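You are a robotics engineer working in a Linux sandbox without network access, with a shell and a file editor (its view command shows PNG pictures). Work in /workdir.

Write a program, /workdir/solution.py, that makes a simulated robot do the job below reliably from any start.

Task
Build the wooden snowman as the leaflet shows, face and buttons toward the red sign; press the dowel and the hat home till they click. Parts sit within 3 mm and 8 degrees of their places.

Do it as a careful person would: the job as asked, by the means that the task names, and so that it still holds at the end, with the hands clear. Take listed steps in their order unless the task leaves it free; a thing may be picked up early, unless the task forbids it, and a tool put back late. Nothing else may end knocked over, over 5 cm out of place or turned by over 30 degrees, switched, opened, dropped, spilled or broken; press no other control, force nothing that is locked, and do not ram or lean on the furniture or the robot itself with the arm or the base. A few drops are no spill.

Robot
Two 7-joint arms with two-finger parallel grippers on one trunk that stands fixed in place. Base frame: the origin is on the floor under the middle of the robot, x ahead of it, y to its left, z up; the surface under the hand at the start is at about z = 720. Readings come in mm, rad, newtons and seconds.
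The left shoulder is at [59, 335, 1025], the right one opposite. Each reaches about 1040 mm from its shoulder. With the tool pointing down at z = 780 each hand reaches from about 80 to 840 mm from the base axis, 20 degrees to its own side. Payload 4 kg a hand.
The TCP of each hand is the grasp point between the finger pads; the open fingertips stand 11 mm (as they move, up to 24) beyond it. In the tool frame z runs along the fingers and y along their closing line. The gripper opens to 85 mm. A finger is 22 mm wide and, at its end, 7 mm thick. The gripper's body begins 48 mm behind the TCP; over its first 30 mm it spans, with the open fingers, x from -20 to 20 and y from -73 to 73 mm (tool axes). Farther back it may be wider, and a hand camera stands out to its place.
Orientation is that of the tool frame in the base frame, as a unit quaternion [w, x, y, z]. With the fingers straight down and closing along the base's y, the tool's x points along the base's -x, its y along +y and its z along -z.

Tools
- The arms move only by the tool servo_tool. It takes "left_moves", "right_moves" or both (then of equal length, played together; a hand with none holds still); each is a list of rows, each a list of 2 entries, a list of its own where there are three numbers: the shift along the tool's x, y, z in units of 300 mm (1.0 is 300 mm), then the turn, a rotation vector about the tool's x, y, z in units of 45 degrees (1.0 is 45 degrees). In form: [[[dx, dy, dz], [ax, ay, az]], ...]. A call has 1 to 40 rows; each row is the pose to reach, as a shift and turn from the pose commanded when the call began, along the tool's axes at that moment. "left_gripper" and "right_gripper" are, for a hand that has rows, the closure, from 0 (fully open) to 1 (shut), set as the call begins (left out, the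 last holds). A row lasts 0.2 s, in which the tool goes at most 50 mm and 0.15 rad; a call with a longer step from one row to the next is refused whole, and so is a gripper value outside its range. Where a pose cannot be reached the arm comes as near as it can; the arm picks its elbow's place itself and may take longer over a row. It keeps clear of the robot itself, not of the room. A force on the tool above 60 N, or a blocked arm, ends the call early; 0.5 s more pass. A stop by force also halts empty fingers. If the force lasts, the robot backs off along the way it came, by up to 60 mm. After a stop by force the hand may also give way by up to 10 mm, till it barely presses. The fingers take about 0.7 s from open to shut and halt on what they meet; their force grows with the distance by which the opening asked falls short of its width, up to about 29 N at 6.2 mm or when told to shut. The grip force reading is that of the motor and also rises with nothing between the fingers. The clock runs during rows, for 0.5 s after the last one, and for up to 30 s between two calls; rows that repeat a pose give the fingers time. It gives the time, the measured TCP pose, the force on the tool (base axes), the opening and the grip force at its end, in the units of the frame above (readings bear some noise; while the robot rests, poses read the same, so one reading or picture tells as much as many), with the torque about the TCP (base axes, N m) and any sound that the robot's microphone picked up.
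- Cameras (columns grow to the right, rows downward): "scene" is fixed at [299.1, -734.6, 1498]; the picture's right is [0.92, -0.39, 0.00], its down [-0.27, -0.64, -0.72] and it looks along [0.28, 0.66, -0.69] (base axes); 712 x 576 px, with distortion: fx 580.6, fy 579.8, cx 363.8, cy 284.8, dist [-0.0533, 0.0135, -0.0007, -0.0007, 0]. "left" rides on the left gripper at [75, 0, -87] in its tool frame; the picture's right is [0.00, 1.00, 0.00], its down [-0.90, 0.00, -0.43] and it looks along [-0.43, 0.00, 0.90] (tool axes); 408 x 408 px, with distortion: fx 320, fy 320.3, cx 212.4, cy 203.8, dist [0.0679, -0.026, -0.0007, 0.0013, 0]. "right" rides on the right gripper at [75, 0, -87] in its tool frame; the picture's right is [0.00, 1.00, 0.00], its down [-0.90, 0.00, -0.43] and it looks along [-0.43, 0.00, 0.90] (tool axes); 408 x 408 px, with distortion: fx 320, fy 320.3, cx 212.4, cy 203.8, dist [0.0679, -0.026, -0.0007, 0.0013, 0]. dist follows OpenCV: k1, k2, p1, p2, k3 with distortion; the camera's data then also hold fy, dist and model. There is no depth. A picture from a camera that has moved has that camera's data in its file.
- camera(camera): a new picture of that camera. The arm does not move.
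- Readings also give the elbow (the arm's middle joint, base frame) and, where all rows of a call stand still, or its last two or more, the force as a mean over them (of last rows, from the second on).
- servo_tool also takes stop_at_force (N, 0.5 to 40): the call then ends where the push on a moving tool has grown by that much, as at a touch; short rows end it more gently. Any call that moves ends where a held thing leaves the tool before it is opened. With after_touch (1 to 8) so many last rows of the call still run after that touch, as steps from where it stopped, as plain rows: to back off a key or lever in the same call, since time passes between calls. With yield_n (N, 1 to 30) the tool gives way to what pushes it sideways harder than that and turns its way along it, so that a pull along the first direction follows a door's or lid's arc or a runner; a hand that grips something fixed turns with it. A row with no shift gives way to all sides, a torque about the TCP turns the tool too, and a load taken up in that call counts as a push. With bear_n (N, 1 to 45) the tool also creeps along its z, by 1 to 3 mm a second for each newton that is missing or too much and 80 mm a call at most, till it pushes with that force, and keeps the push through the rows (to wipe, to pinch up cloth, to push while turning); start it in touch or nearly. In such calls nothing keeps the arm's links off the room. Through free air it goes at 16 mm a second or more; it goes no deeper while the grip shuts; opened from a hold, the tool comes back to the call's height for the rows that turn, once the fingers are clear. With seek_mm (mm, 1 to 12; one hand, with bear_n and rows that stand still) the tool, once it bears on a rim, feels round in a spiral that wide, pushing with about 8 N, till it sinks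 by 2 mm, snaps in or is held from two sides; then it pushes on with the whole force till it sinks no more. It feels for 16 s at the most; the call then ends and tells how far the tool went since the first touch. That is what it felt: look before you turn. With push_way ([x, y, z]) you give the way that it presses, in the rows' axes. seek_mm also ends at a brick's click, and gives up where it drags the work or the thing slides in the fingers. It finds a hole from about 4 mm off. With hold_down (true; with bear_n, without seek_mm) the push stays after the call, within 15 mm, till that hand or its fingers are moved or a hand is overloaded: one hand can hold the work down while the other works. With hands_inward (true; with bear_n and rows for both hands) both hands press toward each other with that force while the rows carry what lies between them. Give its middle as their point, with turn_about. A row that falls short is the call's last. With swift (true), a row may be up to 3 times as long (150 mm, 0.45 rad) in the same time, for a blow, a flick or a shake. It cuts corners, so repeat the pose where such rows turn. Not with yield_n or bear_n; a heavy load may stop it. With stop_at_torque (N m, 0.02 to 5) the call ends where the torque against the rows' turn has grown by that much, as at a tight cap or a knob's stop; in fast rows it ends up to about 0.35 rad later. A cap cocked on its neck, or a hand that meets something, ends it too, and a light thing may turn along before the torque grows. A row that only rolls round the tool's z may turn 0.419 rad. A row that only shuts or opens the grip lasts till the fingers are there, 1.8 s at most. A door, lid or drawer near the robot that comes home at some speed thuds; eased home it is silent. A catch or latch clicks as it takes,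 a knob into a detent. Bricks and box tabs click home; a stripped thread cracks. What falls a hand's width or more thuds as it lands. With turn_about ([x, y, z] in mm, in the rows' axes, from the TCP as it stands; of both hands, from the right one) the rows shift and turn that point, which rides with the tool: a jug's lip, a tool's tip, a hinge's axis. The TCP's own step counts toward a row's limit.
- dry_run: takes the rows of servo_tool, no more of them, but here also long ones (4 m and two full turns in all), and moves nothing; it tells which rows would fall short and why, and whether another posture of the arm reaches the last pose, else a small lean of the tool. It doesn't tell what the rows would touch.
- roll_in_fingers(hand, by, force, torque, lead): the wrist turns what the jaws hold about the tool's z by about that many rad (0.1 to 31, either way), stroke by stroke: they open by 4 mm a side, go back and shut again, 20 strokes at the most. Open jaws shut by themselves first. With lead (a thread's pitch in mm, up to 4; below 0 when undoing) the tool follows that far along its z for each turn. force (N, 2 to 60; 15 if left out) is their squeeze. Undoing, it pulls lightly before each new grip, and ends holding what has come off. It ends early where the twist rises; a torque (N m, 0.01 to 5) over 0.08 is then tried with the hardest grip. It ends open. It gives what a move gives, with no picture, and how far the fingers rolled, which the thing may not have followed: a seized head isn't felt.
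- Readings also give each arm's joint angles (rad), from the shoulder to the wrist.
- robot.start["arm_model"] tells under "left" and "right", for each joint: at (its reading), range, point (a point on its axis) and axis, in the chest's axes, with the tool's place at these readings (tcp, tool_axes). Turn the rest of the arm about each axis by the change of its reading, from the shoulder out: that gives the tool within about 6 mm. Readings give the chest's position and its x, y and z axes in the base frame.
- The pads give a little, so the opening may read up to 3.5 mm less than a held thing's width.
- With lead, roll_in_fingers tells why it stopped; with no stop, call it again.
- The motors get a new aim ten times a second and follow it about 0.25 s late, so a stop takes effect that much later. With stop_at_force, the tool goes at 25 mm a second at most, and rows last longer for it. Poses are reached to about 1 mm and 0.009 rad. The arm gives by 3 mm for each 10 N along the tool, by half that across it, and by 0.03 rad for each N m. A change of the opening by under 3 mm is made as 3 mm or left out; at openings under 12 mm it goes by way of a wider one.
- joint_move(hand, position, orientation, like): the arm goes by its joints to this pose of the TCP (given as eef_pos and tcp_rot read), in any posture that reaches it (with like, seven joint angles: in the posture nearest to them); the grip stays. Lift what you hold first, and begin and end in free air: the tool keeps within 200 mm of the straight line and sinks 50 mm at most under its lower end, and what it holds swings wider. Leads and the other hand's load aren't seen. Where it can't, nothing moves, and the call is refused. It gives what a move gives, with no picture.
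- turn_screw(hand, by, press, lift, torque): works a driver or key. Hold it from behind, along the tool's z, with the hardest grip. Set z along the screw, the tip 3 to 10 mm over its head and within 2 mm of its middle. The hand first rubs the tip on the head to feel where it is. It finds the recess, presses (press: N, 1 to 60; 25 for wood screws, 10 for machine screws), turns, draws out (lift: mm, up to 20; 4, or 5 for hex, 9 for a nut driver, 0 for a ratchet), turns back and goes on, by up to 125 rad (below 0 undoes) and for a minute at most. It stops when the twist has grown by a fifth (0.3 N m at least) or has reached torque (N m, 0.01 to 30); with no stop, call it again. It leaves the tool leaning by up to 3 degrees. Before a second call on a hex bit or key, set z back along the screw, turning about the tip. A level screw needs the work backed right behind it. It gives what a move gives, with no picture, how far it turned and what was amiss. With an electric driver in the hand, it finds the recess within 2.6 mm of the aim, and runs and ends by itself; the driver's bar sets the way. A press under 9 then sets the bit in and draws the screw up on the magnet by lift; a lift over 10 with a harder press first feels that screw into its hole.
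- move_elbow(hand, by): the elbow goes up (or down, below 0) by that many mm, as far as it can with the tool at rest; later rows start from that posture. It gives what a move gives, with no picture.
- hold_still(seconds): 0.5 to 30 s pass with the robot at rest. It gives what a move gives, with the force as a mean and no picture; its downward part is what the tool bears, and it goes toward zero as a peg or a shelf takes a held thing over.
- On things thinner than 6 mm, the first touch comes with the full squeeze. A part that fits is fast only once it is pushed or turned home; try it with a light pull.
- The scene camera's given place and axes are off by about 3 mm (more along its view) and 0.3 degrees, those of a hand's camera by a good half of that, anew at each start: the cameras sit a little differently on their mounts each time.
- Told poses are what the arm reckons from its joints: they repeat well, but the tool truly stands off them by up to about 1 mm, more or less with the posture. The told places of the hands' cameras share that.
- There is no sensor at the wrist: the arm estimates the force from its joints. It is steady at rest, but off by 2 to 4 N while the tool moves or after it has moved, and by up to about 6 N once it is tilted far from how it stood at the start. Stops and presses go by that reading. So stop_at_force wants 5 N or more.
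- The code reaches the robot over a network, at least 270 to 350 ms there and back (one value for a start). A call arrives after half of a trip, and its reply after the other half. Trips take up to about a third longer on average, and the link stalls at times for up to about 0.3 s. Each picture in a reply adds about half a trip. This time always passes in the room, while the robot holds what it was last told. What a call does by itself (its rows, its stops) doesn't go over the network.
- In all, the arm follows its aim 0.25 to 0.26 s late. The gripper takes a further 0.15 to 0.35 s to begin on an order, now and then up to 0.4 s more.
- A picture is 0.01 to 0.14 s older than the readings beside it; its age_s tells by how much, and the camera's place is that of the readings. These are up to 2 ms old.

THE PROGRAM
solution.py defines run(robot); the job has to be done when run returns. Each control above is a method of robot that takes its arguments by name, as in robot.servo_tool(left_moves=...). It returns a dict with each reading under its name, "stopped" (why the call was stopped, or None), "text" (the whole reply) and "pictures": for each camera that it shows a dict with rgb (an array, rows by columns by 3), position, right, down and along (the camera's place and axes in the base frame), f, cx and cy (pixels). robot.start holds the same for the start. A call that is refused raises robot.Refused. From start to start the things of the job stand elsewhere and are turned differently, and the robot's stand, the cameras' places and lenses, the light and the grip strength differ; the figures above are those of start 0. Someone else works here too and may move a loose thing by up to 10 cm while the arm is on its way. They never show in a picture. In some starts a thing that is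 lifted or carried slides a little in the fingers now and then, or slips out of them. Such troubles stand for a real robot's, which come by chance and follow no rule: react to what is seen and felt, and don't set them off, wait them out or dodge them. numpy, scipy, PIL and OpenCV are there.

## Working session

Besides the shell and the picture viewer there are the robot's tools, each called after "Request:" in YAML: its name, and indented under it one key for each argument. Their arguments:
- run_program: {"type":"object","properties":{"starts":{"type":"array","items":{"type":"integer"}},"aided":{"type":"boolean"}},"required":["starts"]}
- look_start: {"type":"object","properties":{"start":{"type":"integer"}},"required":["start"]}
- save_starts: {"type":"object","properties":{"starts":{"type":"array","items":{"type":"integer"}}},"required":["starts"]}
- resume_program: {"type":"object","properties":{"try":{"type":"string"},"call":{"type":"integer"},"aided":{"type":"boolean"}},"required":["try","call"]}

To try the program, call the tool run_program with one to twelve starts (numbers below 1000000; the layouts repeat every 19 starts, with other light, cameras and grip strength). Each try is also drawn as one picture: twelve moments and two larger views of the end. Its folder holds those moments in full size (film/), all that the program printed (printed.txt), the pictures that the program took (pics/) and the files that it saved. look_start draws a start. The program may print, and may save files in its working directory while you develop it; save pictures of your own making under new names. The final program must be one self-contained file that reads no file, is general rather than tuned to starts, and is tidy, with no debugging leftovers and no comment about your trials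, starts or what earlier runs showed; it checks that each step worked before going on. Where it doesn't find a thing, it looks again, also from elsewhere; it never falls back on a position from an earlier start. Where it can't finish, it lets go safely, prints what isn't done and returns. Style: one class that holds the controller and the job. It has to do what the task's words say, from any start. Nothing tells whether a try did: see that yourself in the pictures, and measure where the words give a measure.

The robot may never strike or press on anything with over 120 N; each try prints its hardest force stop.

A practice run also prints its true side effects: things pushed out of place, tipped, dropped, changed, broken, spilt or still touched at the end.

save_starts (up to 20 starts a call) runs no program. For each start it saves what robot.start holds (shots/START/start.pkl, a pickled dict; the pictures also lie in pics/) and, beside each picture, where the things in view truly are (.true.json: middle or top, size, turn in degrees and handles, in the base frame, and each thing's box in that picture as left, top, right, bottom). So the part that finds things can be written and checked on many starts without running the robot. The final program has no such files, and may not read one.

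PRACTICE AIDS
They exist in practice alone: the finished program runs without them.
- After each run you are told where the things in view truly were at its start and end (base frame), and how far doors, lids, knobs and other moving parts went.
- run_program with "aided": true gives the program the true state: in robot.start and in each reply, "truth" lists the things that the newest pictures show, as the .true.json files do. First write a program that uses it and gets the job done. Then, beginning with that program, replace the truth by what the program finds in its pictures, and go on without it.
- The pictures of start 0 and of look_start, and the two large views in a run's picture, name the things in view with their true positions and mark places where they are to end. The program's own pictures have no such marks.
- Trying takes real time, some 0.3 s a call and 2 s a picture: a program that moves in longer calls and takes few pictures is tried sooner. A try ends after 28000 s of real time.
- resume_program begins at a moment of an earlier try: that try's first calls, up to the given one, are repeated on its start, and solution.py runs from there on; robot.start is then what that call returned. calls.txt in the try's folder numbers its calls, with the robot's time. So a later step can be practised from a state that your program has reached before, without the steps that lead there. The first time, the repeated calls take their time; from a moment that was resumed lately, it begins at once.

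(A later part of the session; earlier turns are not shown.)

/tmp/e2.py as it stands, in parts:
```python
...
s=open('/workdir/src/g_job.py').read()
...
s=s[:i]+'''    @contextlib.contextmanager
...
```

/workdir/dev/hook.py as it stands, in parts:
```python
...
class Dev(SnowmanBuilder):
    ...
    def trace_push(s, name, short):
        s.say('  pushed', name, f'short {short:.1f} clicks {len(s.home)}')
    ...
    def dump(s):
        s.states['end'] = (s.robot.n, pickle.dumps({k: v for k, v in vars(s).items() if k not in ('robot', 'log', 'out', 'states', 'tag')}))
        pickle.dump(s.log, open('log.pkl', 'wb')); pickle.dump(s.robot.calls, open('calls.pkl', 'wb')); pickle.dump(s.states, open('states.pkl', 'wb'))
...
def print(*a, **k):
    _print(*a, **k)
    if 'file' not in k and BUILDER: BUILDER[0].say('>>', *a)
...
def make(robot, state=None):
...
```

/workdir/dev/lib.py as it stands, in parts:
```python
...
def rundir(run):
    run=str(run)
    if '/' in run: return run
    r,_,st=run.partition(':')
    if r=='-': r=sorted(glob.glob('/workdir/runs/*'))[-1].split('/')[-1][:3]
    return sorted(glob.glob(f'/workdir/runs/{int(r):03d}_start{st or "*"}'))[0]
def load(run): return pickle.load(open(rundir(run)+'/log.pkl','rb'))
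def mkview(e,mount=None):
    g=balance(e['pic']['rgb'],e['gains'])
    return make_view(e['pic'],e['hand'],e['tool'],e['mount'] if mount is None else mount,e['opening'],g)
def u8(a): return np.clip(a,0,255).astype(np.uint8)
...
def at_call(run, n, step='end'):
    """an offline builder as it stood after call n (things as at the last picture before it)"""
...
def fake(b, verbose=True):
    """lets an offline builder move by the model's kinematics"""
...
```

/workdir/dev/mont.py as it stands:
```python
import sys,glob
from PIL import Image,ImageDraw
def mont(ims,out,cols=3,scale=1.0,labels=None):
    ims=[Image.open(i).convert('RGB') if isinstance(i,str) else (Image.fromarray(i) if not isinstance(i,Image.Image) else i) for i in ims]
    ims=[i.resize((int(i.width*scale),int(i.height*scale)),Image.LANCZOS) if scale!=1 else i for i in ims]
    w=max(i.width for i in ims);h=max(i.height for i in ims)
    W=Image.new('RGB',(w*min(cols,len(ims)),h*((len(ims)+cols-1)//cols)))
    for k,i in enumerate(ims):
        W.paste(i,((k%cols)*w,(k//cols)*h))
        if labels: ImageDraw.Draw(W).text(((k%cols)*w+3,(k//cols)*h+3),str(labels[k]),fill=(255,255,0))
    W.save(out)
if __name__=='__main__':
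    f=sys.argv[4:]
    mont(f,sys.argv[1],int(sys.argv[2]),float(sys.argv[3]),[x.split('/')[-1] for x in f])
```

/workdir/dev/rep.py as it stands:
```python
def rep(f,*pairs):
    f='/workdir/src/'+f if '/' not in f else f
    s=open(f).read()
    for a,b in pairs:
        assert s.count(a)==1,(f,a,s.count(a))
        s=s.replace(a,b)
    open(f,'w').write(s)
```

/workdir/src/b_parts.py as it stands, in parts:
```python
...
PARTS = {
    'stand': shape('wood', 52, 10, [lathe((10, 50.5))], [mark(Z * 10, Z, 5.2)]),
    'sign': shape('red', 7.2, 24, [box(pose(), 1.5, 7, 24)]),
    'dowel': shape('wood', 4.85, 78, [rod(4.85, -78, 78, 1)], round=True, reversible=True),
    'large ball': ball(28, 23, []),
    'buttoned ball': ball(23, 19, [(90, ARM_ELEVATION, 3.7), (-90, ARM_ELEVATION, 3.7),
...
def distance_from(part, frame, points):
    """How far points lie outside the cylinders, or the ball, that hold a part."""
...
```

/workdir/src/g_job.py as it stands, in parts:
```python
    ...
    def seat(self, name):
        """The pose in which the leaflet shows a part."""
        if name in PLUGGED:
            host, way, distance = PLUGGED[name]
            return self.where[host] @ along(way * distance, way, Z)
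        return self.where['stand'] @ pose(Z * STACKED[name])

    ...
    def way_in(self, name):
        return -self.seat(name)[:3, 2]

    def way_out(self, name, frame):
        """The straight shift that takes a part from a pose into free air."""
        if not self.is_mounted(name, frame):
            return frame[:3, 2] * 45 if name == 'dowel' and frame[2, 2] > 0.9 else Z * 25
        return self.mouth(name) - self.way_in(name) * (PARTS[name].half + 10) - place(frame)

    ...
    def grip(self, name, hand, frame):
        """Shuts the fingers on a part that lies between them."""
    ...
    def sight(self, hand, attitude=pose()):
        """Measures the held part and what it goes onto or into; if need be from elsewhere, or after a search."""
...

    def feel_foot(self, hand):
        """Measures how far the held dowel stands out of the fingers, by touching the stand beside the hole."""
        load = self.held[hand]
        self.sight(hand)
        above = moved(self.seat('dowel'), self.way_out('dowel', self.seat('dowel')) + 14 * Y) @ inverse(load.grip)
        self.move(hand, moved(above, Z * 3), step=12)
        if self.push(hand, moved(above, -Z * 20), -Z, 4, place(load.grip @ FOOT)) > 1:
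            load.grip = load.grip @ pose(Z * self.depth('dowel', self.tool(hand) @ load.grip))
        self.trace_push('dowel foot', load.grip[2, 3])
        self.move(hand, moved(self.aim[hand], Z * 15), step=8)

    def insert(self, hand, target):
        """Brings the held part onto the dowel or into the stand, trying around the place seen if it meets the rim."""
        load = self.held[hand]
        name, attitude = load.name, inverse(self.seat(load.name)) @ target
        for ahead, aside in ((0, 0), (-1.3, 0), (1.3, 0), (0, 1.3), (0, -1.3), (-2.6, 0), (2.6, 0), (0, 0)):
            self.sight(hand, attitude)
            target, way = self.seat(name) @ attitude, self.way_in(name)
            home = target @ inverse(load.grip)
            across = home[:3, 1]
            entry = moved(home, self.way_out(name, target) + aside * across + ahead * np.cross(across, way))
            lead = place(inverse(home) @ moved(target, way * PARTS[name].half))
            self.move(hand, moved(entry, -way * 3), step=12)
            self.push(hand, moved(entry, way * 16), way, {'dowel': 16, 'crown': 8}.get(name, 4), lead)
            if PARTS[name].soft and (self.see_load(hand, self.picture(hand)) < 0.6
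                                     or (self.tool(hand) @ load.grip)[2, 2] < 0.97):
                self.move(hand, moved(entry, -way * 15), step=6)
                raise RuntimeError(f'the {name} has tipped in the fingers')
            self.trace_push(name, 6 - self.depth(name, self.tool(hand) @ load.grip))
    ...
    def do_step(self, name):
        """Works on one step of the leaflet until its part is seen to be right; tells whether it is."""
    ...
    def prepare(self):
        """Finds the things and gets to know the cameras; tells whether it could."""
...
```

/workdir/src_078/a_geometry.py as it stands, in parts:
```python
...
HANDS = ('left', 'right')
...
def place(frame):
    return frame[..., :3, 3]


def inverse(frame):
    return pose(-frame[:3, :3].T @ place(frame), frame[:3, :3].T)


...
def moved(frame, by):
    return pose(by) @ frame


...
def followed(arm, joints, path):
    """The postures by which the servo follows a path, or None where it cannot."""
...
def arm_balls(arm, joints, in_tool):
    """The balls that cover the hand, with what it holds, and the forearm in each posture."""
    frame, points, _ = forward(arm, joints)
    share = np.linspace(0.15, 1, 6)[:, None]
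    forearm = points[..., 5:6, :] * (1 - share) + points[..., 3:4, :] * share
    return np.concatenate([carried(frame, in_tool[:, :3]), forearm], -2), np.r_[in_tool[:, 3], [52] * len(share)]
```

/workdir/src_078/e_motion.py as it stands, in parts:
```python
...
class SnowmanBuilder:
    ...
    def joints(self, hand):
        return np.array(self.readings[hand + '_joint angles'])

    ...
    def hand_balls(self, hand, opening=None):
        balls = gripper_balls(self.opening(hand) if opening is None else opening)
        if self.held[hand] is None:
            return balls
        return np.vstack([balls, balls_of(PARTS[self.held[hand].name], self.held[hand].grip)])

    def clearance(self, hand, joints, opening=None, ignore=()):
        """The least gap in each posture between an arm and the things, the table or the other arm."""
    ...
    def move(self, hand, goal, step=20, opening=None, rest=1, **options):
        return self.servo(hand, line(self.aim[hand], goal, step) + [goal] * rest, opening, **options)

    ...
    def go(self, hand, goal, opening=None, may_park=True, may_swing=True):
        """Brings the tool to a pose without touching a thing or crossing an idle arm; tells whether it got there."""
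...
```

```bash
cd /workdir && cat > /tmp/v4.py <<'E'
exec(open('/workdir/dev/lib.py').read())
L=load('78:269')
ims=[]
for e in L:
    if 700<=e['n']<=902:
        t={x['name']:x for x in e['truth']}
        h=t.get('snowman head'); n=t.get('carrot nose'); s=t.get('felt scarf')
        print(e['n'],e['tag'],e['hand'],h and h['yaw'],n and (n['centre'],n['yaw']),s and s['yaw'])
    if e['n'] in (864,868,871,873,875,881,894,896):
        ims.append(cv2.resize(u8(mkview(e).image),(400,400)))
cv2.imwrite('/tmp/a.png',np.vstack([np.hstack(ims[:4]),np.hstack(ims[4:8])])[...,::-1])
E
python /tmp/v4.py
```

```text
725 find_stand right -39.0 ([607.0, -216.0, 732.0], 41.0) -81.0
727 find_stand right -39.0 ([607.0, -216.0, 732.0], 41.0) -81.0
729 inspect right -39.0 ([607.0, -216.0, 732.0], 41.0) -81.0
732 overview left -39.0 ([607.0, -216.0, 732.0], 41.0) -81.0
735 overview right -39.0 ([607.0, -216.0, 732.0], 41.0) -81.0
737 overview right -39.0 ([607.0, -216.0, 732.0], 41.0) -81.0
739 overview left -39.0 ([607.0, -216.0, 732.0], 41.0) -81.0
741 inspect right -39.0 ([607.0, -216.0, 732.0], 41.0) -81.0
743 inspect right -39.0 ([607.0, -216.0, 732.0], 41.0) -81.0
745 inspect right -39.0 ([607.0, -216.0, 732.0], 41.0) -81.0
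749 inspect right -39.0 ([607.0, -216.0, 732.0], 41.0) -81.0
751 find_stand right -39.0 ([607.0, -216.0, 732.0], 41.0) -81.0
753 inspect right -39.0 ([607.0, -216.0, 732.0], 41.0) -81.0
755 inspect right -39.0 ([607.0, -216.0, 732.0], 41.0) -81.0
759 take right -39.0 ([607.0, -216.0, 732.0], 41.0) -81.0
766 set_down right -39.0 ([607.0, -216.0, 732.0], 41.0) -81.0
777 find_stand right -39.0 ([607.0, -216.0, 732.0], 41.0) -81.0
779 inspect left -39.0 ([607.0, -216.0, 732.0], 41.0) -81.0
782 inspect left -39.0 ([607.0, -216.0, 732.0], 41.0) -81.0
786 take right -39.0 ([607.0, -216.0, 732.0], 41.0) -81.0
793 sight right -39.0 ([607.0, -216.0, 732.0], 41.0) -81.0
798 watch left -39.0 ([607.0, -216.0, 732.0], 41.0) -81.0
835 watch left -38.0 ([607.0, -216.0, 732.0], 41.0) -80.0
841 find_stand right -38.0 ([607.0, -216.0, 732.0], 41.0) -80.0
843 inspect right -38.0 ([607.0, -216.0, 732.0], 41.0) -80.0
847 inspect right -38.0 ([607.0, -216.0, 732.0], 41.0) -80.0
858 find_stand right -38.0 ([607.0, -216.0, 732.0], 41.0) -81.0
860 inspect right -38.0 ([607.0, -216.0, 732.0], 41.0) -81.0
864 inspect right -38.0 ([607.0, -216.0, 732.0], 41.0) -81.0
868 inspect right -38.0 ([607.0, -216.0, 732.0], 41.0) -81.0
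871 inspect right -38.0 ([607.0, -216.0, 732.0], 41.0) -81.0
873 inspect right -38.0 ([607.0, -216.0, 732.0], 41.0) -81.0
875 inspect right -38.0 ([607.0, -216.0, 732.0], 41.0) -81.0
881 take right -38.0 ([607.0, -216.0, 732.0], 41.0) -81.0
892 find_stand right -45.0 ([607.0, -216.0, 732.0], 41.0) -90.0
894 inspect right -45.0 ([607.0, -216.0, 732.0], 41.0) -90.0
896 inspect right -45.0 ([607.0, -216.0, 732.0], 41.0) -90.0
898 inspect right -45.0 ([607.0, -216.0, 732.0], 41.0) -90.0
902 inspect right -45.0 ([607.0, -216.0, 732.0], 41.0) -90.0
```

View /tmp/a.png

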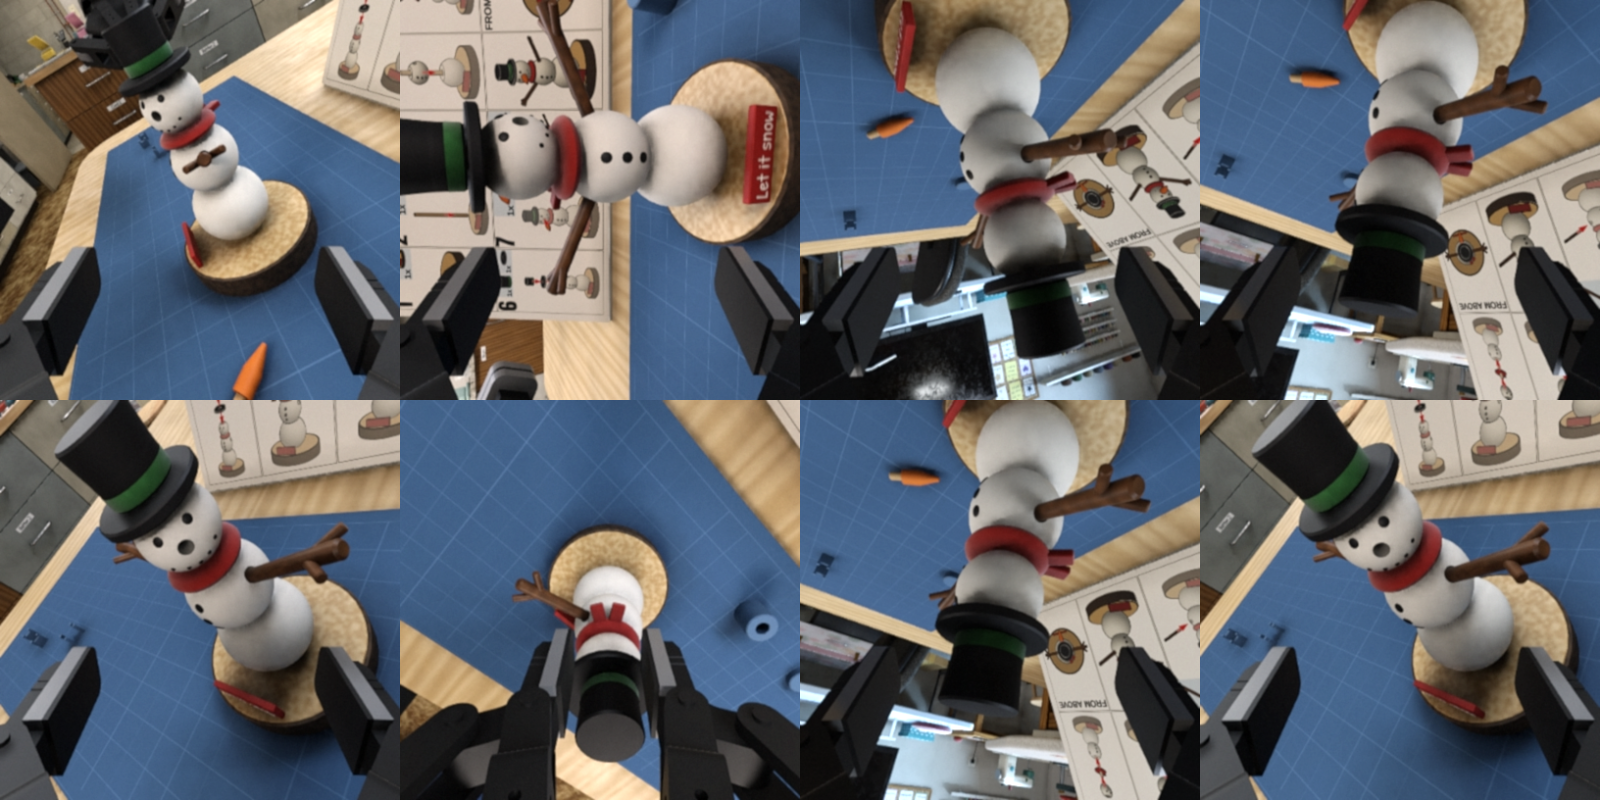

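```bash
cd /workdir && cat > /tmp/v4.py <<'E'
exec(open('/workdir/dev/lib.py').read())
L=load('78:269')
ims=[]
for e in L:
    if 640<=e['n']<=727:
        t={x['name']:x for x in e['truth']}
        h=t.get('snowman head'); n=t.get('carrot nose'); s=t.get('felt scarf')
        print(e['n'],e['tag'],e['hand'],h and h['yaw'],n and (n['centre'],n['yaw']),s and s['yaw'])
for k,name,kw,aim,fn,r in pickle.load(open(rundir('78:269')+'/calls.pkl','rb')):
    if 696<k<=725: print(k,name,fn,list(kw.items())[:2],np.round(r['left_eef_pos']),np.round(r['left_ft_force']),np.round(r['right_eef_pos']),np.round(r['right_ft_force']),r['right_gripper_width'])
E
python /tmp/v4.py
```

```text
666 watch right -93.0 ([619.0, -115.0, 854.0], 177.0) -95.0
670 find_stand right -93.0 ([619.0, -115.0, 854.0], 176.0) -95.0
672 inspect right -93.0 ([619.0, -115.0, 854.0], 176.0) -95.0
677 inspect right -93.0 ([619.0, -115.0, 854.0], 176.0) -95.0
679 inspect right -93.0 ([619.0, -115.0, 854.0], 176.0) -95.0
681 inspect right -93.0 ([619.0, -115.0, 854.0], 176.0) -95.0
684 take right -93.0 ([619.0, -115.0, 854.0], 176.0) -95.0
691 sight right -93.0 ([619.0, -115.0, 854.0], 176.0) -95.0
695 watch left -93.0 ([619.0, -115.0, 854.0], 176.0) -95.0
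725 find_stand right -39.0 ([607.0, -216.0, 732.0], 41.0) -81.0
727 find_stand right -39.0 ([607.0, -216.0, 732.0], 41.0) -81.0
697 servo_tool ready_fingers [('left_moves', 2), ('left_gripper', 1.0)] [ 548. -109.  805.] [-1.  0. -7.] [ 645. -183.  863.] [-1. -1.  1.] 6.6
698 servo_tool <genexpr> [('left_moves', 13), ('left_gripper', 1.0)] [ 633. -107.  937.] [-1. -2. -4.] [ 645. -183.  863.] [-2. -2.  2.] 6.6
699 servo_tool push [('left_moves', 2)] [ 633. -107.  932.] [-1. -1. -4.] [ 645. -183.  863.] [-2. -2.  2.] 6.6
700 servo_tool push [('left_moves', 2)] [ 634. -106.  928.] [-0. -2. -4.] [ 645. -183.  863.] [-1. -2.  2.] 6.6
701 servo_tool push [('left_moves', 2)] [ 633. -107.  924.] [-1. -2. -3.] [ 645. -183.  863.] [-2. -2.  2.] 6.6
702 servo_tool push [('left_moves', 2)] [ 634. -107.  923.] [-1. -2. -3.] [ 645. -183.  863.] [-1. -2.  2.] 6.6
703 servo_tool push [('left_moves', 2)] [ 634. -107.  923.] [-1. -2. -2.] [ 645. -183.  863.] [-1. -2.  2.] 6.6
704 servo_tool push [('left_moves', 2)] [ 633. -107.  923.] [-0. -3.  0.] [ 645. -183.  863.] [-1. -2.  2.] 6.6
705 servo_tool push [('left_moves', 2)] [ 634. -107.  923.] [-1. -2. -2.] [ 645. -183.  863.] [-1. -2.  2.] 6.6
706 servo_tool push [('left_moves', 2)] [ 634. -107.  923.] [-1. -3.  0.] [ 645. -183.  863.] [-1. -2.  2.] 6.6
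707 servo_tool push [('left_moves', 2)] [ 634. -107.  923.] [-1. -3.  3.] [ 645. -183.  863.] [-1. -2.  2.] 6.6
708 servo_tool push [('left_moves', 2)] [ 633. -106.  923.] [-1. -3.  4.] [ 645. -183.  863.] [-1. -2.  2.] 6.6
709 servo_tool push [('left_moves', 2)] [ 633. -106.  923.] [-0. -2.  7.] [ 645. -183.  863.] [-1. -2.  2.] 6.6
710 servo_tool push [('left_moves', 2)] [ 634. -107.  922.] [-0. -2.  9.] [ 645. -183.  864.] [-1. -2.  2.] 6.6
711 servo_tool plug [('right_moves', 2)] [ 634. -107.  922.] [-0. -2.  9.] [ 645. -177.  863.] [ 1. -2.  2.] 6.6
712 servo_tool push [('right_moves', 2)] [ 634. -107.  922.] [-0. -2.  9.] [ 646. -175.  862.] [-0. -2.  2.] 6.6
713 servo_tool push [('right_moves', 2)] [ 634. -107.  922.] [-0. -2.  9.] [ 646. -173.  861.] [-1. -2.  2.] 6.6
714 servo_tool push [('right_moves', 2)] [ 634. -107.  922.] [-0. -2.  9.] [ 646. -171.  859.] [-1. -3.  2.] 6.6
715 servo_tool push [('right_moves', 2)] [ 634. -107.  922.] [-0. -2.  9.] [ 645. -168.  858.] [-1. -2.  1.] 6.6
716 servo_tool push [('right_moves', 2)] [ 634. -107.  922.] [-0. -2.  9.] [ 646. -166.  858.] [-1. -2.  1.] 6.6
717 servo_tool push [('right_moves', 2)] [ 634. -107.  922.] [-0. -2.  9.] [ 645. -166.  857.] [-0. -2.  2.] 6.6
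718 servo_tool push [('right_moves', 2)] [ 633. -106.  923.] [-0. -1. -2.] [ 646. -162.  856.] [-2. -1.  1.] 0.0
719 servo_tool pressing [('left_moves', 3)] [ 635. -107.  933.] [-2. -1. -4.] [ 646. -162.  856.] [-2. -1.  1.] 0.0
720 servo_tool pressing [('left_moves', 5)] [ 635. -107.  959.] [-2. -1. -4.] [ 646. -162.  856.] [-2. -1.  1.] 0.0
721 servo_tool ready_fingers [('right_moves', 4)] [ 635. -107.  958.] [-2. -1. -4.] [ 646. -190.  898.] [-2. -1.  2.] 0.0
722 servo_tool ready_fingers [('right_moves', 2), ('right_gripper', 0.0)] [ 635. -107.  958.] [-2. -1. -4.] [ 646. -190.  898.] [-2. -1.  2.] 85.0
723 servo_tool <genexpr> [('left_moves', 14)] [ 429.  429. 1001.] [-0. -0. -2.] [ 646. -190.  898.] [-3. -1.  2.] 85.0
724 servo_tool go [('right_moves', 17), ('right_gripper', 0.0)] [ 430.  429. 1001.] [-0. -0. -2.] [ 610. -117.  864.] [-1. -1.  1.] 85.0Traceback (most recent call last):
  File "/tmp/v4.py", line 10, in <module>
    if 696<k<=725: print(k,name,fn,list(kw.items())[:2],np.round(r['left_eef_pos']),np.round(r['left_ft_force']),np.round(r['right_eef_pos']),np.round(r['right_ft_force']),r['right_gripper_width'])
                                                                 ~^^^^^^^^^^^^^^^^
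KeyError: 'left_eef_pos'
```

```bash
cd /workdir && cat > /tmp/v5.py <<'E'
exec(open('/workdir/dev/lib.py').read())
C={k:(name,kw,aim,fn,r) for k,name,kw,aim,fn,r in pickle.load(open(rundir('78:269')+'/calls.pkl','rb'))}
for k in (692,693,694,696,697,698): 
    name,kw,aim,fn,r=C[k]; print(k,fn,kw,r.get('left_eef_pos'),r.get('left_tcp_rot'),r.get('left_joint angles'),r.get('clock'))
b=at_call('78:269',697)
b.where['nose']=b.seat('nose')
fake(b)
inner=b.servo
def servo(hand,path,opening=None,**k):
    j=followed(b.arms[hand], b.joints(hand), path)
    for p,q in zip(path,j):
        pts,rad=arm_balls(b.arms[hand],q,b.hand_balls(hand,opening))
        g=distance_from(PARTS['nose'],b.where['nose'],pts)-rad
        print('     ',place(p).round(),'z',p[:3,2].round(2),'x',p[:3,0].round(2),'nose gap',g.min().round(1),b.clearance(hand,q,opening).round(1))
    return inner(hand,path,opening,**k)
b.servo=servo
goal=C[699][2]['left']
b.go('left',goal,0)
E
python /tmp/v5.py
```

```text
692 plug {'right_moves': 2} [429.9, 429.9, 1000.6] [-0.001, -0.707, 0.707, 0.001] [-0.211, 0.227, 0.068, 1.752, -0.016, 1.166, 1.855] 1422.5
693 ready_fingers {'left_moves': 2, 'left_gripper': 0.0} [429.9, 429.9, 1000.6] [-0.001, -0.707, 0.707, 0.001] [-0.211, 0.227, 0.068, 1.752, -0.016, 1.166, 1.855] 1424.9
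694 <genexpr> {'left_moves': 15, 'left_gripper': 0.0} [596.8, -118.1, 796.6] [-0.048, 0.734, -0.186, 0.651] [1.216, 1.283, 0.276, 1.7, -0.981, -1.11, 0.314] 1429.2
696 ready_fingers {'left_moves': 4} [548.1, -109.1, 805.1] [-0.047, 0.734, -0.187, 0.651] [1.292, 1.248, 0.244, 1.815, -1.033, -1.178, 0.276] 1431.4
697 ready_fingers {'left_moves': 2, 'left_gripper': 1.0} [548.4, -108.9, 804.8] [-0.047, 0.734, -0.187, 0.651] [1.292, 1.248, 0.246, 1.815, -1.033, -1.178, 0.278] 1433.6
698 <genexpr> {'left_moves': 13, 'left_gripper': 1.0} [633.4, -106.8, 936.6] [0.192, 0.8, -0.331, 0.463] [0.367, 0.735, -0.307, 1.805, 0.145, -0.4, 0.136] 1437.8
      [ 548. -109.  848.] z [ 0.97 -0.17 -0.15] x [ 0.08 -0.34  0.94] nose gap 26.0 26.0
      [ 548. -109.  890.] z [ 0.97 -0.17 -0.15] x [ 0.08 -0.34  0.94] nose gap 34.4 34.4
      [ 548. -109.  933.] z [ 0.97 -0.17 -0.15] x [ 0.08 -0.34  0.94] nose gap 67.0 59.2
      [ 548. -109.  976.] z [ 0.97 -0.17 -0.15] x [ 0.08 -0.34  0.94] nose gap 106.8 50.3
      [546. -94. 976.] z [ 0.93 -0.28 -0.23] x [ 0.13 -0.33  0.94] nose gap 107.5 60.1
      [544. -79. 976.] z [ 0.88 -0.37 -0.31] x [ 0.19 -0.32  0.93] nose gap 110.0 71.0
      [542. -64. 976.] z [ 0.8  -0.46 -0.38] x [ 0.24 -0.33  0.91] nose gap 114.4 82.7
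      [541. -48. 976.] z [ 0.71 -0.54 -0.44] x [ 0.3  -0.34  0.89] nose gap 120.5 95.2
      [539. -33. 976.] z [ 0.61 -0.61 -0.5 ] x [ 0.35 -0.35  0.87] nose gap 128.4 108.2
      [570. -58. 963.] z [ 0.61 -0.61 -0.5 ] x [ 0.35 -0.35  0.87] nose gap 95.8 71.1
      [602. -82. 949.] z [ 0.61 -0.61 -0.5 ] x [ 0.35 -0.35  0.87] nose gap 72.3 36.1
      [ 634. -107.  936.] z [ 0.61 -0.61 -0.5 ] x [ 0.35 -0.35  0.87] nose gap 56.2 13.0
      [ 634. -107.  936.] z [ 0.61 -0.61 -0.5 ] x [ 0.35 -0.35  0.87] nose gap 56.2 13.0
   servo left 13 0 [ 634. -107.  936.] clear 13.0
```

```bash
cd /workdir && cat > /tmp/v5.py <<'E'
exec(open('/workdir/dev/lib.py').read())
C={k:(name,kw,aim,fn,r) for k,name,kw,aim,fn,r in pickle.load(open(rundir('78:269')+'/calls.pkl','rb'))}
for k in (722,724): 
    name,kw,aim,fn,r=C[k]; print(k,fn,kw,r.get('right_eef_pos'),r.get('right_tcp_rot'),r.get('right_joint angles'),r.get('clock'))
b=at_call('78:269',723)
b.held={h:None for h in HANDS}
print(place(b.where['nose']), b.where.keys())
fake(b)
inner=b.servo
def servo(hand,path,opening=None,**k):
    j=followed(b.arms[hand], b.joints(hand), path)
    for p,q in zip(path,j):
        pts,rad=arm_balls(b.arms[hand],q,b.hand_balls(hand,opening))
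        g=distance_from(PARTS['nose'],b.where['nose'],pts)-rad
        print('     ',place(p).round(),'z',p[:3,2].round(2),'x',p[:3,0].round(2),'nose gap',g.min().round(1),b.clearance(hand,q,opening).round(1),q)
    return inner(hand,path,opening,**k)
b.servo=servo
goal=C[726][2]['right']
b.go('right',goal,85)
E
python /tmp/v5.py
```

```text
722 ready_fingers {'right_moves': 2, 'right_gripper': 0.0} [646.2, -189.8, 898.1] [-0.197, 0.678, 0.681, 0.195] [-0.482, 1.08, -1.063, 1.206, 0.368, 1.108, 1.253] 1469.8
724 go {'right_moves': 17, 'right_gripper': 0.0} [610.2, -116.6, 864.0] [0.151, 0.0, 0.988, -0.001] [-0.103, 0.911, -1.0, 1.557, 1.136, 1.016, 1.909] 1478.1
[ 620.06 -116.25  854.14] dict_keys(['stand', 'sign', 'dowel', 'large ball', 'buttoned ball', 'scarf', 'head', 'brim', 'crown', 'nose', 'left twig'])
      [ 646. -190.  938.] z [-0.01  0.53 -0.85] x [-0.    0.85  0.53] nose gap 93.8 66.7 [-0.48  1.03 -1.09  1.15  0.34  1.19  1.24]
      [ 643. -184.  938.] z [ 0.02  0.5  -0.87] x [-0.13  0.86  0.49] nose gap 89.8 60.6 [-0.47  1.01 -1.1   1.2   0.39  1.15  1.31]
      [ 641. -178.  938.] z [ 0.04  0.46 -0.89] x [-0.25  0.86  0.43] nose gap 86.4 54.1 [-0.46  0.99 -1.11  1.24  0.45  1.12  1.37]
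      [ 638. -173.  938.] z [ 0.07  0.42 -0.9 ] x [-0.37  0.85  0.37] nose gap 83.7 48.5 [-0.44  0.96 -1.11  1.27  0.5   1.1   1.44]
      [ 635. -167.  938.] z [ 0.09  0.38 -0.92] x [-0.48  0.83  0.29] nose gap 81.5 44.1 [-0.43  0.94 -1.12  1.3   0.55  1.08  1.5 ]
      [ 632. -161.  938.] z [ 0.12  0.34 -0.93] x [-0.58  0.78  0.21] nose gap 79.7 41.3 [-0.4   0.92 -1.12  1.33  0.61  1.06  1.55]
      [ 630. -156.  938.] z [ 0.14  0.3  -0.94] x [-0.67  0.73  0.13] nose gap 78.4 39.6 [-0.38  0.9  -1.12  1.36  0.66  1.05  1.61]
      [ 627. -150.  938.] z [ 0.17  0.26 -0.95] x [-0.75  0.66  0.05] nose gap 77.5 38.6 [-0.35  0.89 -1.12  1.38  0.72  1.05  1.67]
      [ 624. -144.  938.] z [ 0.19  0.22 -0.96] x [-0.82  0.57 -0.03] nose gap 76.9 37.2 [-0.32  0.87 -1.12  1.4   0.77  1.05  1.72]
      [ 621. -139.  938.] z [ 0.21  0.17 -0.96] x [-0.87  0.47 -0.11] nose gap 76.6 36.2 [-0.29  0.86 -1.11  1.42  0.83  1.06  1.78]
      [ 619. -133.  938.] z [ 0.24  0.13 -0.96] x [-0.91  0.37 -0.18] nose gap 76.6 36.5 [-0.25  0.84 -1.1   1.44  0.88  1.07  1.84]
      [ 616. -127.  938.] z [ 0.26  0.09 -0.96] x [-0.94  0.25 -0.23] nose gap 76.8 38.0 [-0.21  0.84 -1.1   1.45  0.93  1.09  1.9 ]
      [ 613. -122.  938.] z [ 0.28  0.04 -0.96] x [-0.95  0.13 -0.27] nose gap 77.3 41.3 [-0.17  0.83 -1.09  1.46  0.98  1.12  1.96]
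      [ 610. -116.  938.] z [ 0.3   0.   -0.95] x [-0.95 -0.   -0.3 ] nose gap 77.9 44.2 [-0.13  0.83 -1.08  1.46  1.02  1.15  2.03]
      [ 610. -116.  901.] z [ 0.3  -0.   -0.95] x [-0.95 -0.   -0.3 ] nose gap 49.8 32.3 [-0.11  0.86 -1.04  1.51  1.08  1.08  1.97]
      [ 610. -116.  864.] z [ 0.3  -0.   -0.95] x [-0.95 -0.   -0.3 ] nose gap 36.8 19.4 [-0.1   0.91 -0.99  1.56  1.14  1.01  1.91]
      [ 610. -116.  864.] z [ 0.3  -0.   -0.95] x [-0.95 -0.   -0.3 ] nose gap 36.8 19.4 [-0.1   0.91 -0.99  1.56  1.14  1.01  1.91]
   servo right 17 85 [ 610. -116.  864.] clear 19.4
```

```bash
cd /workdir && cat > /tmp/e2.py <<'E'
exec(open('/workdir/dev/rep.py').read())
rep('g_job.py',
("""    def feel_foot(self, hand):""","""    def feel_foot(self, hand, target):"""),
("""        self.sight(hand)
        above = moved(self.seat('dowel'), self.way_out('dowel', self.seat('dowel')) + 14 * Y) @ inverse(load.grip)
        self.move(hand, moved(above, Z * 3), step=12)
        if self.push""","""        above = moved(target, self.way_out('dowel', target) + Y * 14) @ inverse(load.grip)
        self.move(hand, moved(above, Z * 3), step=12)
        if self.push"""),
("""        self.trace_push('dowel foot', load.grip[2, 3])
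        self.move(hand, moved(self.aim[hand], Z * 15), step=8)
""","""        self.trace_push('dowel foot', load.grip[2, 3])
        self.move(hand, moved(self.aim[hand], Z * 13), step=8)
"""),
("""            target, way = self.seat(name) @ attitude, self.way_in(name)
            home = target""","""            target, way = self.seat(name) @ attitude, self.way_in(name)
            if name == 'dowel':
                self.feel_foot(hand, target)
            home = target"""),
)
E
python /tmp/e2.py; awk 'length>120' src/*.py; cat > dev/x8.py <<'E'
def run(robot):
    b = make(robot)
    try:
        b.prepare(); b.do_step('dowel')
    finally:
        b.dump()
E
dev/build.sh dev/x8.py; sed -n '/def feel_foot/,/def watch/p' src/g_job.py
```

```text
2175 solution.py
    def feel_foot(self, hand, target):
        """Measures how far the held dowel stands out of the fingers, by touching the stand beside the hole."""
        load = self.held[hand]
        above = moved(target, self.way_out('dowel', target) + Y * 14) @ inverse(load.grip)
        self.move(hand, moved(above, Z * 3), step=12)
        if self.push(hand, moved(above, -Z * 20), -Z, 4, place(load.grip @ FOOT)) > 1:
            load.grip = load.grip @ pose(Z * self.depth('dowel', self.tool(hand) @ load.grip))
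        self.trace_push('dowel foot', load.grip[2, 3])
        self.move(hand, moved(self.aim[hand], Z * 13), step=8)

    def insert(self, hand, target):
        """Brings the held part onto the dowel or into the stand, trying around the place seen if it meets the rim."""
        load = self.held[hand]
        name, attitude = load.name, inverse(self.seat(load.name)) @ target
        for ahead, aside in ((0, 0), (-1.3, 0), (1.3, 0), (0, 1.3), (0, -1.3), (-2.6, 0), (2.6, 0), (0, 0)):
            self.sight(hand, attitude)
            target, way = self.seat(name) @ attitude, self.way_in(name)
            if name == 'dowel':
                self.feel_foot(hand, target)
            home = target @ inverse(load.grip)
            across = home[:3, 1]
            entry = moved(home, self.way_out(name, target) + aside * across + ahead * np.cross(across, way))
            lead = place(inverse(home) @ moved(target, way * PARTS[name].half))
            self.move(hand, moved(entry, -way * 3), step=12)
            self.push(hand, moved(entry, way * 16), way, {'dowel': 16, 'crown': 8}.get(name, 4), lead)
            if PARTS[name].soft and (self.see_load(hand, self.picture(hand)) < 0.6
                                     or (self.tool(hand) @ load.grip)[2, 2] < 0.97):
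                self.move(hand, moved(entry, -way * 15), step=6)
                raise RuntimeError(f'the {name} has tipped in the fingers')
            self.trace_push(name, 6 - self.depth(name, self.tool(hand) @ load.grip))
            entered = self.depth(name, self.tool(hand) @ load.grip) > 3
            if entered and name in PRESSED:
                self.push(hand, moved(home, way * 2), way, 16)
                self.trace_push(name, -self.depth(name, self.tool(hand) @ load.grip))
                if self.depth(name, self.tool(hand) @ load.grip) > 7:
                    return
            elif entered and self.push(hand, moved(entry, way * 25), way, 10, lead, step=4) < 4:
                self.move(hand, moved(home, -way * min(7, (place(home) - place(entry)) @ way - 25)), step=6)
                self.push(hand, home, way, 3, step=4)
                self.trace_push(name, -self.depth(name, self.tool(hand) @ load.grip))
                return
            self.move(hand, entry, step=6)
        raise RuntimeError(f'the {name} does not go in')

    def watch(self, hand, least):
```

Request:
run_program:
  starts: [262,275,277,214,222,228,220,261]
  aided: true

```text
start 262: the program ran to its end; ended at 217 s after 113 calls; force stops 0; side effects: none; picture: runs/079_start262/film.png
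truly, at the start (base frame, mm): large ball middle [647.0, 185.0, 749.0], turned -19.0 degrees; buttoned ball middle [566.0, -180.0, 745.0], turned -157.0 degrees; felt scarf middle [420.0, 322.0, 728.0], turned -43.0 degrees; snowman head middle [365.0, 238.0, 736.0], turned 7.0 degrees; hat brim middle [655.0, -235.0, 737.0], turned -90.0 degrees; carrot nose middle [535.0, 255.0, 742.0], turned 180.0 degrees; twig arm middle [515.0, 347.0, 742.0], turned 90.0 degrees; twig arm middle [525.0, -347.0, 742.0], turned -90.0 degrees; long dowel middle [665.0, -135.0, 804.0], turned 180.0 degrees; hat crown middle [664.0, -398.0, 739.0], turned -166.0 degrees; log stand middle [595.0, -15.0, 743.0], turned -90.0 degrees; snowman project board middle [575.0, -15.0, 738.0], turned -90.0 degrees; snowman leaflet middle [862.0, -54.0, 853.0], turned -84.0 degrees
truly, at the end (base frame, mm): large ball middle [647.0, 185.0, 749.0], turned -19.0 degrees; buttoned ball middle [566.0, -180.0, 745.0], turned -157.0 degrees; felt scarf middle [420.0, 322.0, 728.0], turned -44.0 degrees; snowman head middle [365.0, 238.0, 736.0], turned 7.0 degrees; hat brim middle [655.0, -235.0, 737.0], turned -90.0 degrees; carrot nose middle [535.0, 255.0, 742.0], turned 180.0 degrees; twig arm middle [515.0, 347.0, 742.0], turned 90.0 degrees; twig arm middle [525.0, -347.0, 742.0], turned -90.0 degrees; long dowel middle [595.0, -16.0, 809.0], turned 0.0 degrees; hat crown middle [664.0, -398.0, 739.0], turned -166.0 degrees; log stand middle [595.0, -15.0, 743.0], turned -90.0 degrees; snowman project board middle [575.0, -15.0, 738.0], turned -90.0 degrees; snowman leaflet middle [862.0, -54.0, 853.0], turned -84.0 degrees

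start 275: the program ran to its end; ended at 222 s after 115 calls; force stops 0; side effects: none; picture: runs/079_start275/film.png
truly, at the start (base frame, mm): large ball middle [695.0, -111.0, 749.0], turned -166.0 degrees; buttoned ball middle [433.0, -198.0, 745.0], turned -52.0 degrees; felt scarf middle [645.0, 294.0, 730.0], turned 123.0 degrees; snowman head middle [525.0, 51.0, 742.0], turned -54.0 degrees; hat brim middle [655.0, -285.0, 737.0], turned -90.0 degrees; carrot nose middle [535.0, 205.0, 742.0], turned 180.0 degrees; twig arm middle [515.0, 297.0, 742.0], turned 90.0 degrees; twig arm middle [525.0, -397.0, 742.0], turned -90.0 degrees; long dowel middle [665.0, -185.0, 804.0], turned -180.0 degrees; hat crown middle [639.0, -431.0, 739.0], turned 27.0 degrees; log stand middle [595.0, -65.0, 743.0], turned -90.0 degrees; snowman project board middle [575.0, -65.0, 738.0], turned -90.0 degrees
truly, at the end (base frame, mm): large ball middle [695.0, -111.0, 749.0], turned -166.0 degrees; buttoned ball middle [433.0, -198.0, 745.0], turned -52.0 degrees; felt scarf middle [645.0, 294.0, 730.0], turned 123.0 degrees; snowman head middle [525.0, 51.0, 742.0], turned -54.0 degrees; carrot nose middle [535.0, 205.0, 742.0], turned -180.0 degrees; twig arm middle [515.0, 297.0, 742.0], turned 90.0 degrees; twig arm middle [525.0, -397.0, 742.0], turned -90.0 degrees; long dowel middle [594.0, -65.0, 810.0], turned 0.0 degrees; log stand middle [595.0, -65.0, 743.0], turned -90.0 degrees; snowman project board middle [575.0, -65.0, 738.0], turned -90.0 degrees; snowman leaflet middle [859.0, -135.0, 853.0], turned -92.0 degrees

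start 277: the program ran to its end; ended at 204 s after 110 calls; force stops 0; side effects: none; picture: runs/079_start277/film.png
truly, at the start (base frame, mm): large ball middle [782.0, 270.0, 743.0], turned 124.0 degrees; buttoned ball middle [448.0, -374.0, 745.0], turned 144.0 degrees; felt scarf middle [472.0, 290.0, 730.0], turned 123.0 degrees; snowman head middle [368.0, 158.0, 736.0], turned -81.0 degrees; hat brim middle [655.0, -285.0, 737.0], turned -90.0 degrees; carrot nose middle [535.0, 205.0, 742.0], turned 180.0 degrees; twig arm middle [515.0, 297.0, 742.0], turned 90.0 degrees; twig arm middle [525.0, -397.0, 742.0], turned -90.0 degrees; long dowel middle [665.0, -185.0, 804.0], turned 180.0 degrees; hat crown middle [593.0, -370.0, 739.0], turned -24.0 degrees; log stand middle [595.0, -65.0, 743.0], turned -90.0 degrees; snowman project board middle [575.0, -65.0, 738.0], turned -90.0 degrees; snowman leaflet middle [850.0, -26.0, 853.0], turned -91.0 degrees
truly, at the end (base frame, mm): large ball middle [782.0, 270.0, 743.0], turned 124.0 degrees; buttoned ball middle [448.0, -374.0, 745.0], turned 144.0 degrees; felt scarf middle [472.0, 290.0, 730.0], turned 123.0 degrees; hat brim middle [655.0, -285.0, 737.0], turned -90.0 degrees; carrot nose middle [535.0, 205.0, 742.0], turned 180.0 degrees; twig arm middle [515.0, 297.0, 742.0], turned 90.0 degrees; twig arm middle [525.0, -397.0, 742.0], turned -90.0 degrees; long dowel middle [595.0, -65.0, 810.0], turned 0.0 degrees; hat crown middle [593.0, -370.0, 739.0], turned -24.0 degrees; log stand middle [595.0, -65.0, 743.0], turned -90.0 degrees; snowman project board middle [575.0, -65.0, 738.0], turned -90.0 degrees; snowman leaflet middle [850.0, -26.0, 853.0], turned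 -91.0 degrees

start 214: the program ran to its end; ended at 221 s after 112 calls; force stops 0; side effects: none; picture: runs/079_start214/film.png
truly, at the start (base frame, mm): large ball middle [810.0, 264.0, 743.0], turned -13.0 degrees; buttoned ball middle [482.0, -224.0, 745.0], turned -154.0 degrees; felt scarf middle [434.0, 329.0, 730.0], turned 45.0 degrees; snowman head middle [479.0, 104.0, 742.0], turned -127.0 degrees; hat brim middle [655.0, -285.0, 737.0], turned -90.0 degrees; carrot nose middle [535.0, 205.0, 742.0], turned 180.0 degrees; twig arm middle [515.0, 297.0, 742.0], turned 90.0 degrees; twig arm middle [525.0, -397.0, 742.0], turned -90.0 degrees; long dowel middle [665.0, -185.0, 804.0], turned 180.0 degrees; hat crown middle [668.0, -395.0, 739.0], turned -151.0 degrees; log stand middle [595.0, -65.0, 743.0], turned -90.0 degrees; snowman project board middle [575.0, -65.0, 738.0], turned -90.0 degrees; snowman leaflet middle [868.0, -130.0, 853.0], turned -96.0 degrees
truly, at the end (base frame, mm): large ball middle [810.0, 264.0, 743.0], turned -13.0 degrees; buttoned ball middle [482.0, -224.0, 745.0], turned -154.0 degrees; felt scarf middle [434.0, 329.0, 730.0], turned 45.0 degrees; snowman head middle [479.0, 104.0, 742.0], turned -127.0 degrees; hat brim middle [655.0, -285.0, 737.0], turned -90.0 degrees; carrot nose middle [535.0, 205.0, 742.0], turned 180.0 degrees; twig arm middle [515.0, 297.0, 742.0], turned 90.0 degrees; twig arm middle [525.0, -397.0, 742.0], turned -90.0 degrees; long dowel middle [595.0, -65.0, 810.0], turned 0.0 degrees; hat crown middle [668.0, -395.0, 739.0], turned -151.0 degrees; log stand middle [596.0, -65.0, 743.0], turned -90.0 degrees; snowman project board middle [575.0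, -65.0, 738.0], turned -90.0 degrees; snowman leaflet middle [868.0, -130.0, 853.0], turned -96.0 degrees

start 222: the program ran to its end; ended at 210 s after 110 calls; force stops 0; side effects: none; picture: runs/079_start222/film.png
truly, at the start (base frame, mm): large ball middle [687.0, 76.0, 749.0], turned -77.0 degrees; buttoned ball middle [536.0, 1.0, 745.0], turned 81.0 degrees; felt scarf middle [603.0, 317.0, 730.0], turned -165.0 degrees; snowman head middle [605.0, -3.0, 742.0], turned 79.0 degrees; hat brim middle [705.0, -335.0, 737.0], turned -90.0 degrees; carrot nose middle [585.0, 155.0, 742.0], turned 180.0 degrees; twig arm middle [565.0, 247.0, 742.0], turned 90.0 degrees; twig arm middle [575.0, -447.0, 742.0], turned -90.0 degrees; long dowel middle [715.0, -235.0, 804.0], turned 180.0 degrees; hat crown middle [615.0, -447.0, 739.0], turned 174.0 degrees; log stand middle [645.0, -115.0, 743.0], turned -90.0 degrees; snowman project board middle [625.0, -115.0, 738.0], turned -90.0 degrees
truly, at the end (base frame, mm): large ball middle [687.0, 76.0, 749.0], turned -77.0 degrees; buttoned ball middle [536.0, 1.0, 745.0], turned 81.0 degrees; felt scarf middle [603.0, 317.0, 730.0], turned -165.0 degrees; snowman head middle [605.0, -3.0, 742.0], turned 79.0 degrees; hat brim middle [705.0, -335.0, 737.0], turned -90.0 degrees; carrot nose middle [585.0, 155.0, 742.0], turned 180.0 degrees; twig arm middle [565.0, 247.0, 742.0], turned 90.0 degrees; long dowel middle [645.0, -114.0, 810.0], turned 60.0 degrees; log stand middle [645.0, -115.0, 743.0], turned -90.0 degrees; snowman project board middle [625.0, -115.0, 738.0], turned -90.0 degrees; snowman leaflet middle [906.0, -96.0, 853.0], turned -93.0 degrees

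start 228: the program ran to its end; ended at 204 s after 111 calls; force stops 0; side effects: none; picture: runs/079_start228/film.png
truly, at the start (base frame, mm): large ball middle [694.0, 38.0, 749.0], turned -54.0 degrees; buttoned ball middle [582.0, -268.0, 745.0], turned 175.0 degrees; felt scarf middle [468.0, 360.0, 730.0], turned 104.0 degrees; snowman head middle [505.0, 144.0, 742.0], turned -152.0 degrees; hat brim middle [655.0, -285.0, 737.0], turned -90.0 degrees; carrot nose middle [535.0, 205.0, 742.0], turned 180.0 degrees; twig arm middle [515.0, 297.0, 742.0], turned 90.0 degrees; twig arm middle [525.0, -397.0, 742.0], turned -90.0 degrees; long dowel middle [665.0, -185.0, 804.0], turned 180.0 degrees; hat crown middle [599.0, -403.0, 739.0], turned -66.0 degrees; log stand middle [595.0, -65.0, 743.0], turned -90.0 degrees; snowman project board middle [575.0, -65.0, 738.0], turned -90.0 degrees
truly, at the end (base frame, mm): large ball middle [694.0, 38.0, 749.0], turned -54.0 degrees; buttoned ball middle [582.0, -268.0, 745.0], turned 175.0 degrees; felt scarf middle [468.0, 360.0, 730.0], turned 104.0 degrees; hat brim middle [655.0, -285.0, 737.0], turned -90.0 degrees; carrot nose middle [535.0, 205.0, 742.0], turned 180.0 degrees; twig arm middle [515.0, 297.0, 742.0], turned 90.0 degrees; twig arm middle [525.0, -397.0, 742.0], turned -90.0 degrees; long dowel middle [596.0, -66.0, 810.0], turned 0.0 degrees; hat crown middle [599.0, -403.0, 739.0], turned -66.0 degrees; log stand middle [596.0, -65.0, 743.0], turned -90.0 degrees; snowman project board middle [575.0, -65.0, 738.0], turned -90.0 degrees; snowman leaflet middle [869.0, -136.0, 853.0], turned -95.0 degrees

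start 220: the program ran to its end; ended at 164 s after 83 calls; force stops 0; side effects: none; picture: runs/079_start220/film.png
truly, at the start (base frame, mm): large ball middle [782.0, 270.0, 743.0], turned 124.0 degrees; buttoned ball middle [448.0, -374.0, 745.0], turned 144.0 degrees; felt scarf middle [472.0, 290.0, 730.0], turned 123.0 degrees; snowman head middle [368.0, 158.0, 736.0], turned -81.0 degrees; hat brim middle [655.0, -285.0, 737.0], turned -90.0 degrees; carrot nose middle [535.0, 205.0, 742.0], turned 180.0 degrees; twig arm middle [515.0, 297.0, 742.0], turned 90.0 degrees; twig arm middle [525.0, -397.0, 742.0], turned -90.0 degrees; long dowel middle [665.0, -185.0, 804.0], turned 180.0 degrees; hat crown middle [593.0, -370.0, 739.0], turned -24.0 degrees; log stand middle [595.0, -65.0, 743.0], turned -90.0 degrees; snowman project board middle [575.0, -65.0, 738.0], turned -90.0 degrees; snowman leaflet middle [850.0, -26.0, 853.0], turned -91.0 degrees
truly, at the end (base frame, mm): large ball middle [782.0, 270.0, 743.0], turned 124.0 degrees; buttoned ball middle [448.0, -374.0, 745.0], turned 144.0 degrees; felt scarf middle [472.0, 290.0, 730.0], turned 123.0 degrees; snowman head middle [368.0, 158.0, 736.0], turned -81.0 degrees; hat brim middle [655.0, -285.0, 737.0], turned -90.0 degrees; carrot nose middle [535.0, 205.0, 742.0], turned 180.0 degrees; twig arm middle [515.0, 297.0, 742.0], turned 90.0 degrees; twig arm middle [525.0, -397.0, 742.0], turned -90.0 degrees; long dowel middle [595.0, -65.0, 810.0], turned 1.0 degrees; hat crown middle [593.0, -370.0, 739.0], turned -24.0 degrees; log stand middle [595.0, -65.0, 743.0], turned -90.0 degrees; snowman project board middle [575.0, -65.0, 738.0], turned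 -90.0 degrees; snowman leaflet middle [850.0, -26.0, 853.0], turned -91.0 degrees

start 261: the program ran to its end; ended at 201 s after 108 calls; force stops 0; side effects: none; picture: runs/079_start261/film.png
truly, at the start (base frame, mm): large ball middle [666.0, 128.0, 749.0], turned 78.0 degrees; buttoned ball middle [595.0, -299.0, 745.0], turned 8.0 degrees; felt scarf middle [513.0, 346.0, 730.0], turned -103.0 degrees; snowman head middle [637.0, 40.0, 742.0], turned -106.0 degrees; hat brim middle [705.0, -285.0, 737.0], turned -90.0 degrees; carrot nose middle [585.0, 205.0, 742.0], turned 180.0 degrees; twig arm middle [565.0, 297.0, 742.0], turned 90.0 degrees; twig arm middle [575.0, -397.0, 742.0], turned -90.0 degrees; long dowel middle [715.0, -185.0, 804.0], turned 180.0 degrees; hat crown middle [677.0, -346.0, 739.0], turned -74.0 degrees; log stand middle [645.0, -65.0, 743.0], turned -90.0 degrees; snowman project board middle [625.0, -65.0, 738.0], turned -90.0 degrees
truly, at the end (base frame, mm): large ball middle [666.0, 128.0, 749.0], turned 78.0 degrees; buttoned ball middle [595.0, -299.0, 745.0], turned 8.0 degrees; felt scarf middle [513.0, 346.0, 730.0], turned -103.0 degrees; snowman head middle [637.0, 40.0, 742.0], turned -106.0 degrees; hat brim middle [705.0, -285.0, 737.0], turned -90.0 degrees; carrot nose middle [585.0, 205.0, 742.0], turned 180.0 degrees; twig arm middle [565.0, 297.0, 742.0], turned 90.0 degrees; twig arm middle [575.0, -397.0, 742.0], turned -90.0 degrees; long dowel middle [644.0, -65.0, 810.0], turned 121.0 degrees; hat crown middle [677.0, -346.0, 739.0], turned -74.0 degrees; log stand middle [645.0, -65.0, 743.0], turned -90.0 degrees; snowman project board middle [625.0, -65.0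, 738.0], turned -90.0 degrees; snowman leaflet middle [917.0, -10.0, 853.0], turned -97.0 degrees
```

```bash
cd /workdir; for s in 262 275 277 214 222 228 220 261; do echo -n "$s: "; grep "pushed dowel" runs/079_start$s/trace.txt | sed 's/.*short //; s/ clicks /c/' | tr '\n' ' '; grep -h "DONE\|FAILED\|>>" runs/079_start$s/trace.txt | tr '\n' ' '; echo; done
```

```text
262: 78.3c0 0.2c0 -8.2c0 -4.1c1 [113 216s] === DONE dowel 
275: 78.3c0 0.3c0 -8.9c0 -3.5c1 [115 221s] === DONE dowel 
277: 78.0c0 -1.7c0 -8.6c0 -2.9c1 [110 203s] === DONE dowel 
214: 79.3c0 -1.5c0 -8.2c0 -3.2c1 [112 221s] === DONE dowel 
222: 76.4c0 -1.9c0 -8.6c0 -3.2c1 [110 209s] === DONE dowel 
228: 78.7c0 0.3c0 -8.6c0 -3.3c1 [111 204s] === DONE dowel 
220: 78.9c0 -0.7c0 -13.4c1 [83 163s] === DONE dowel 
261: 76.0c0 -0.8c0 -8.6c0 -3.1c1 [108 200s] === DONE dowel 
```

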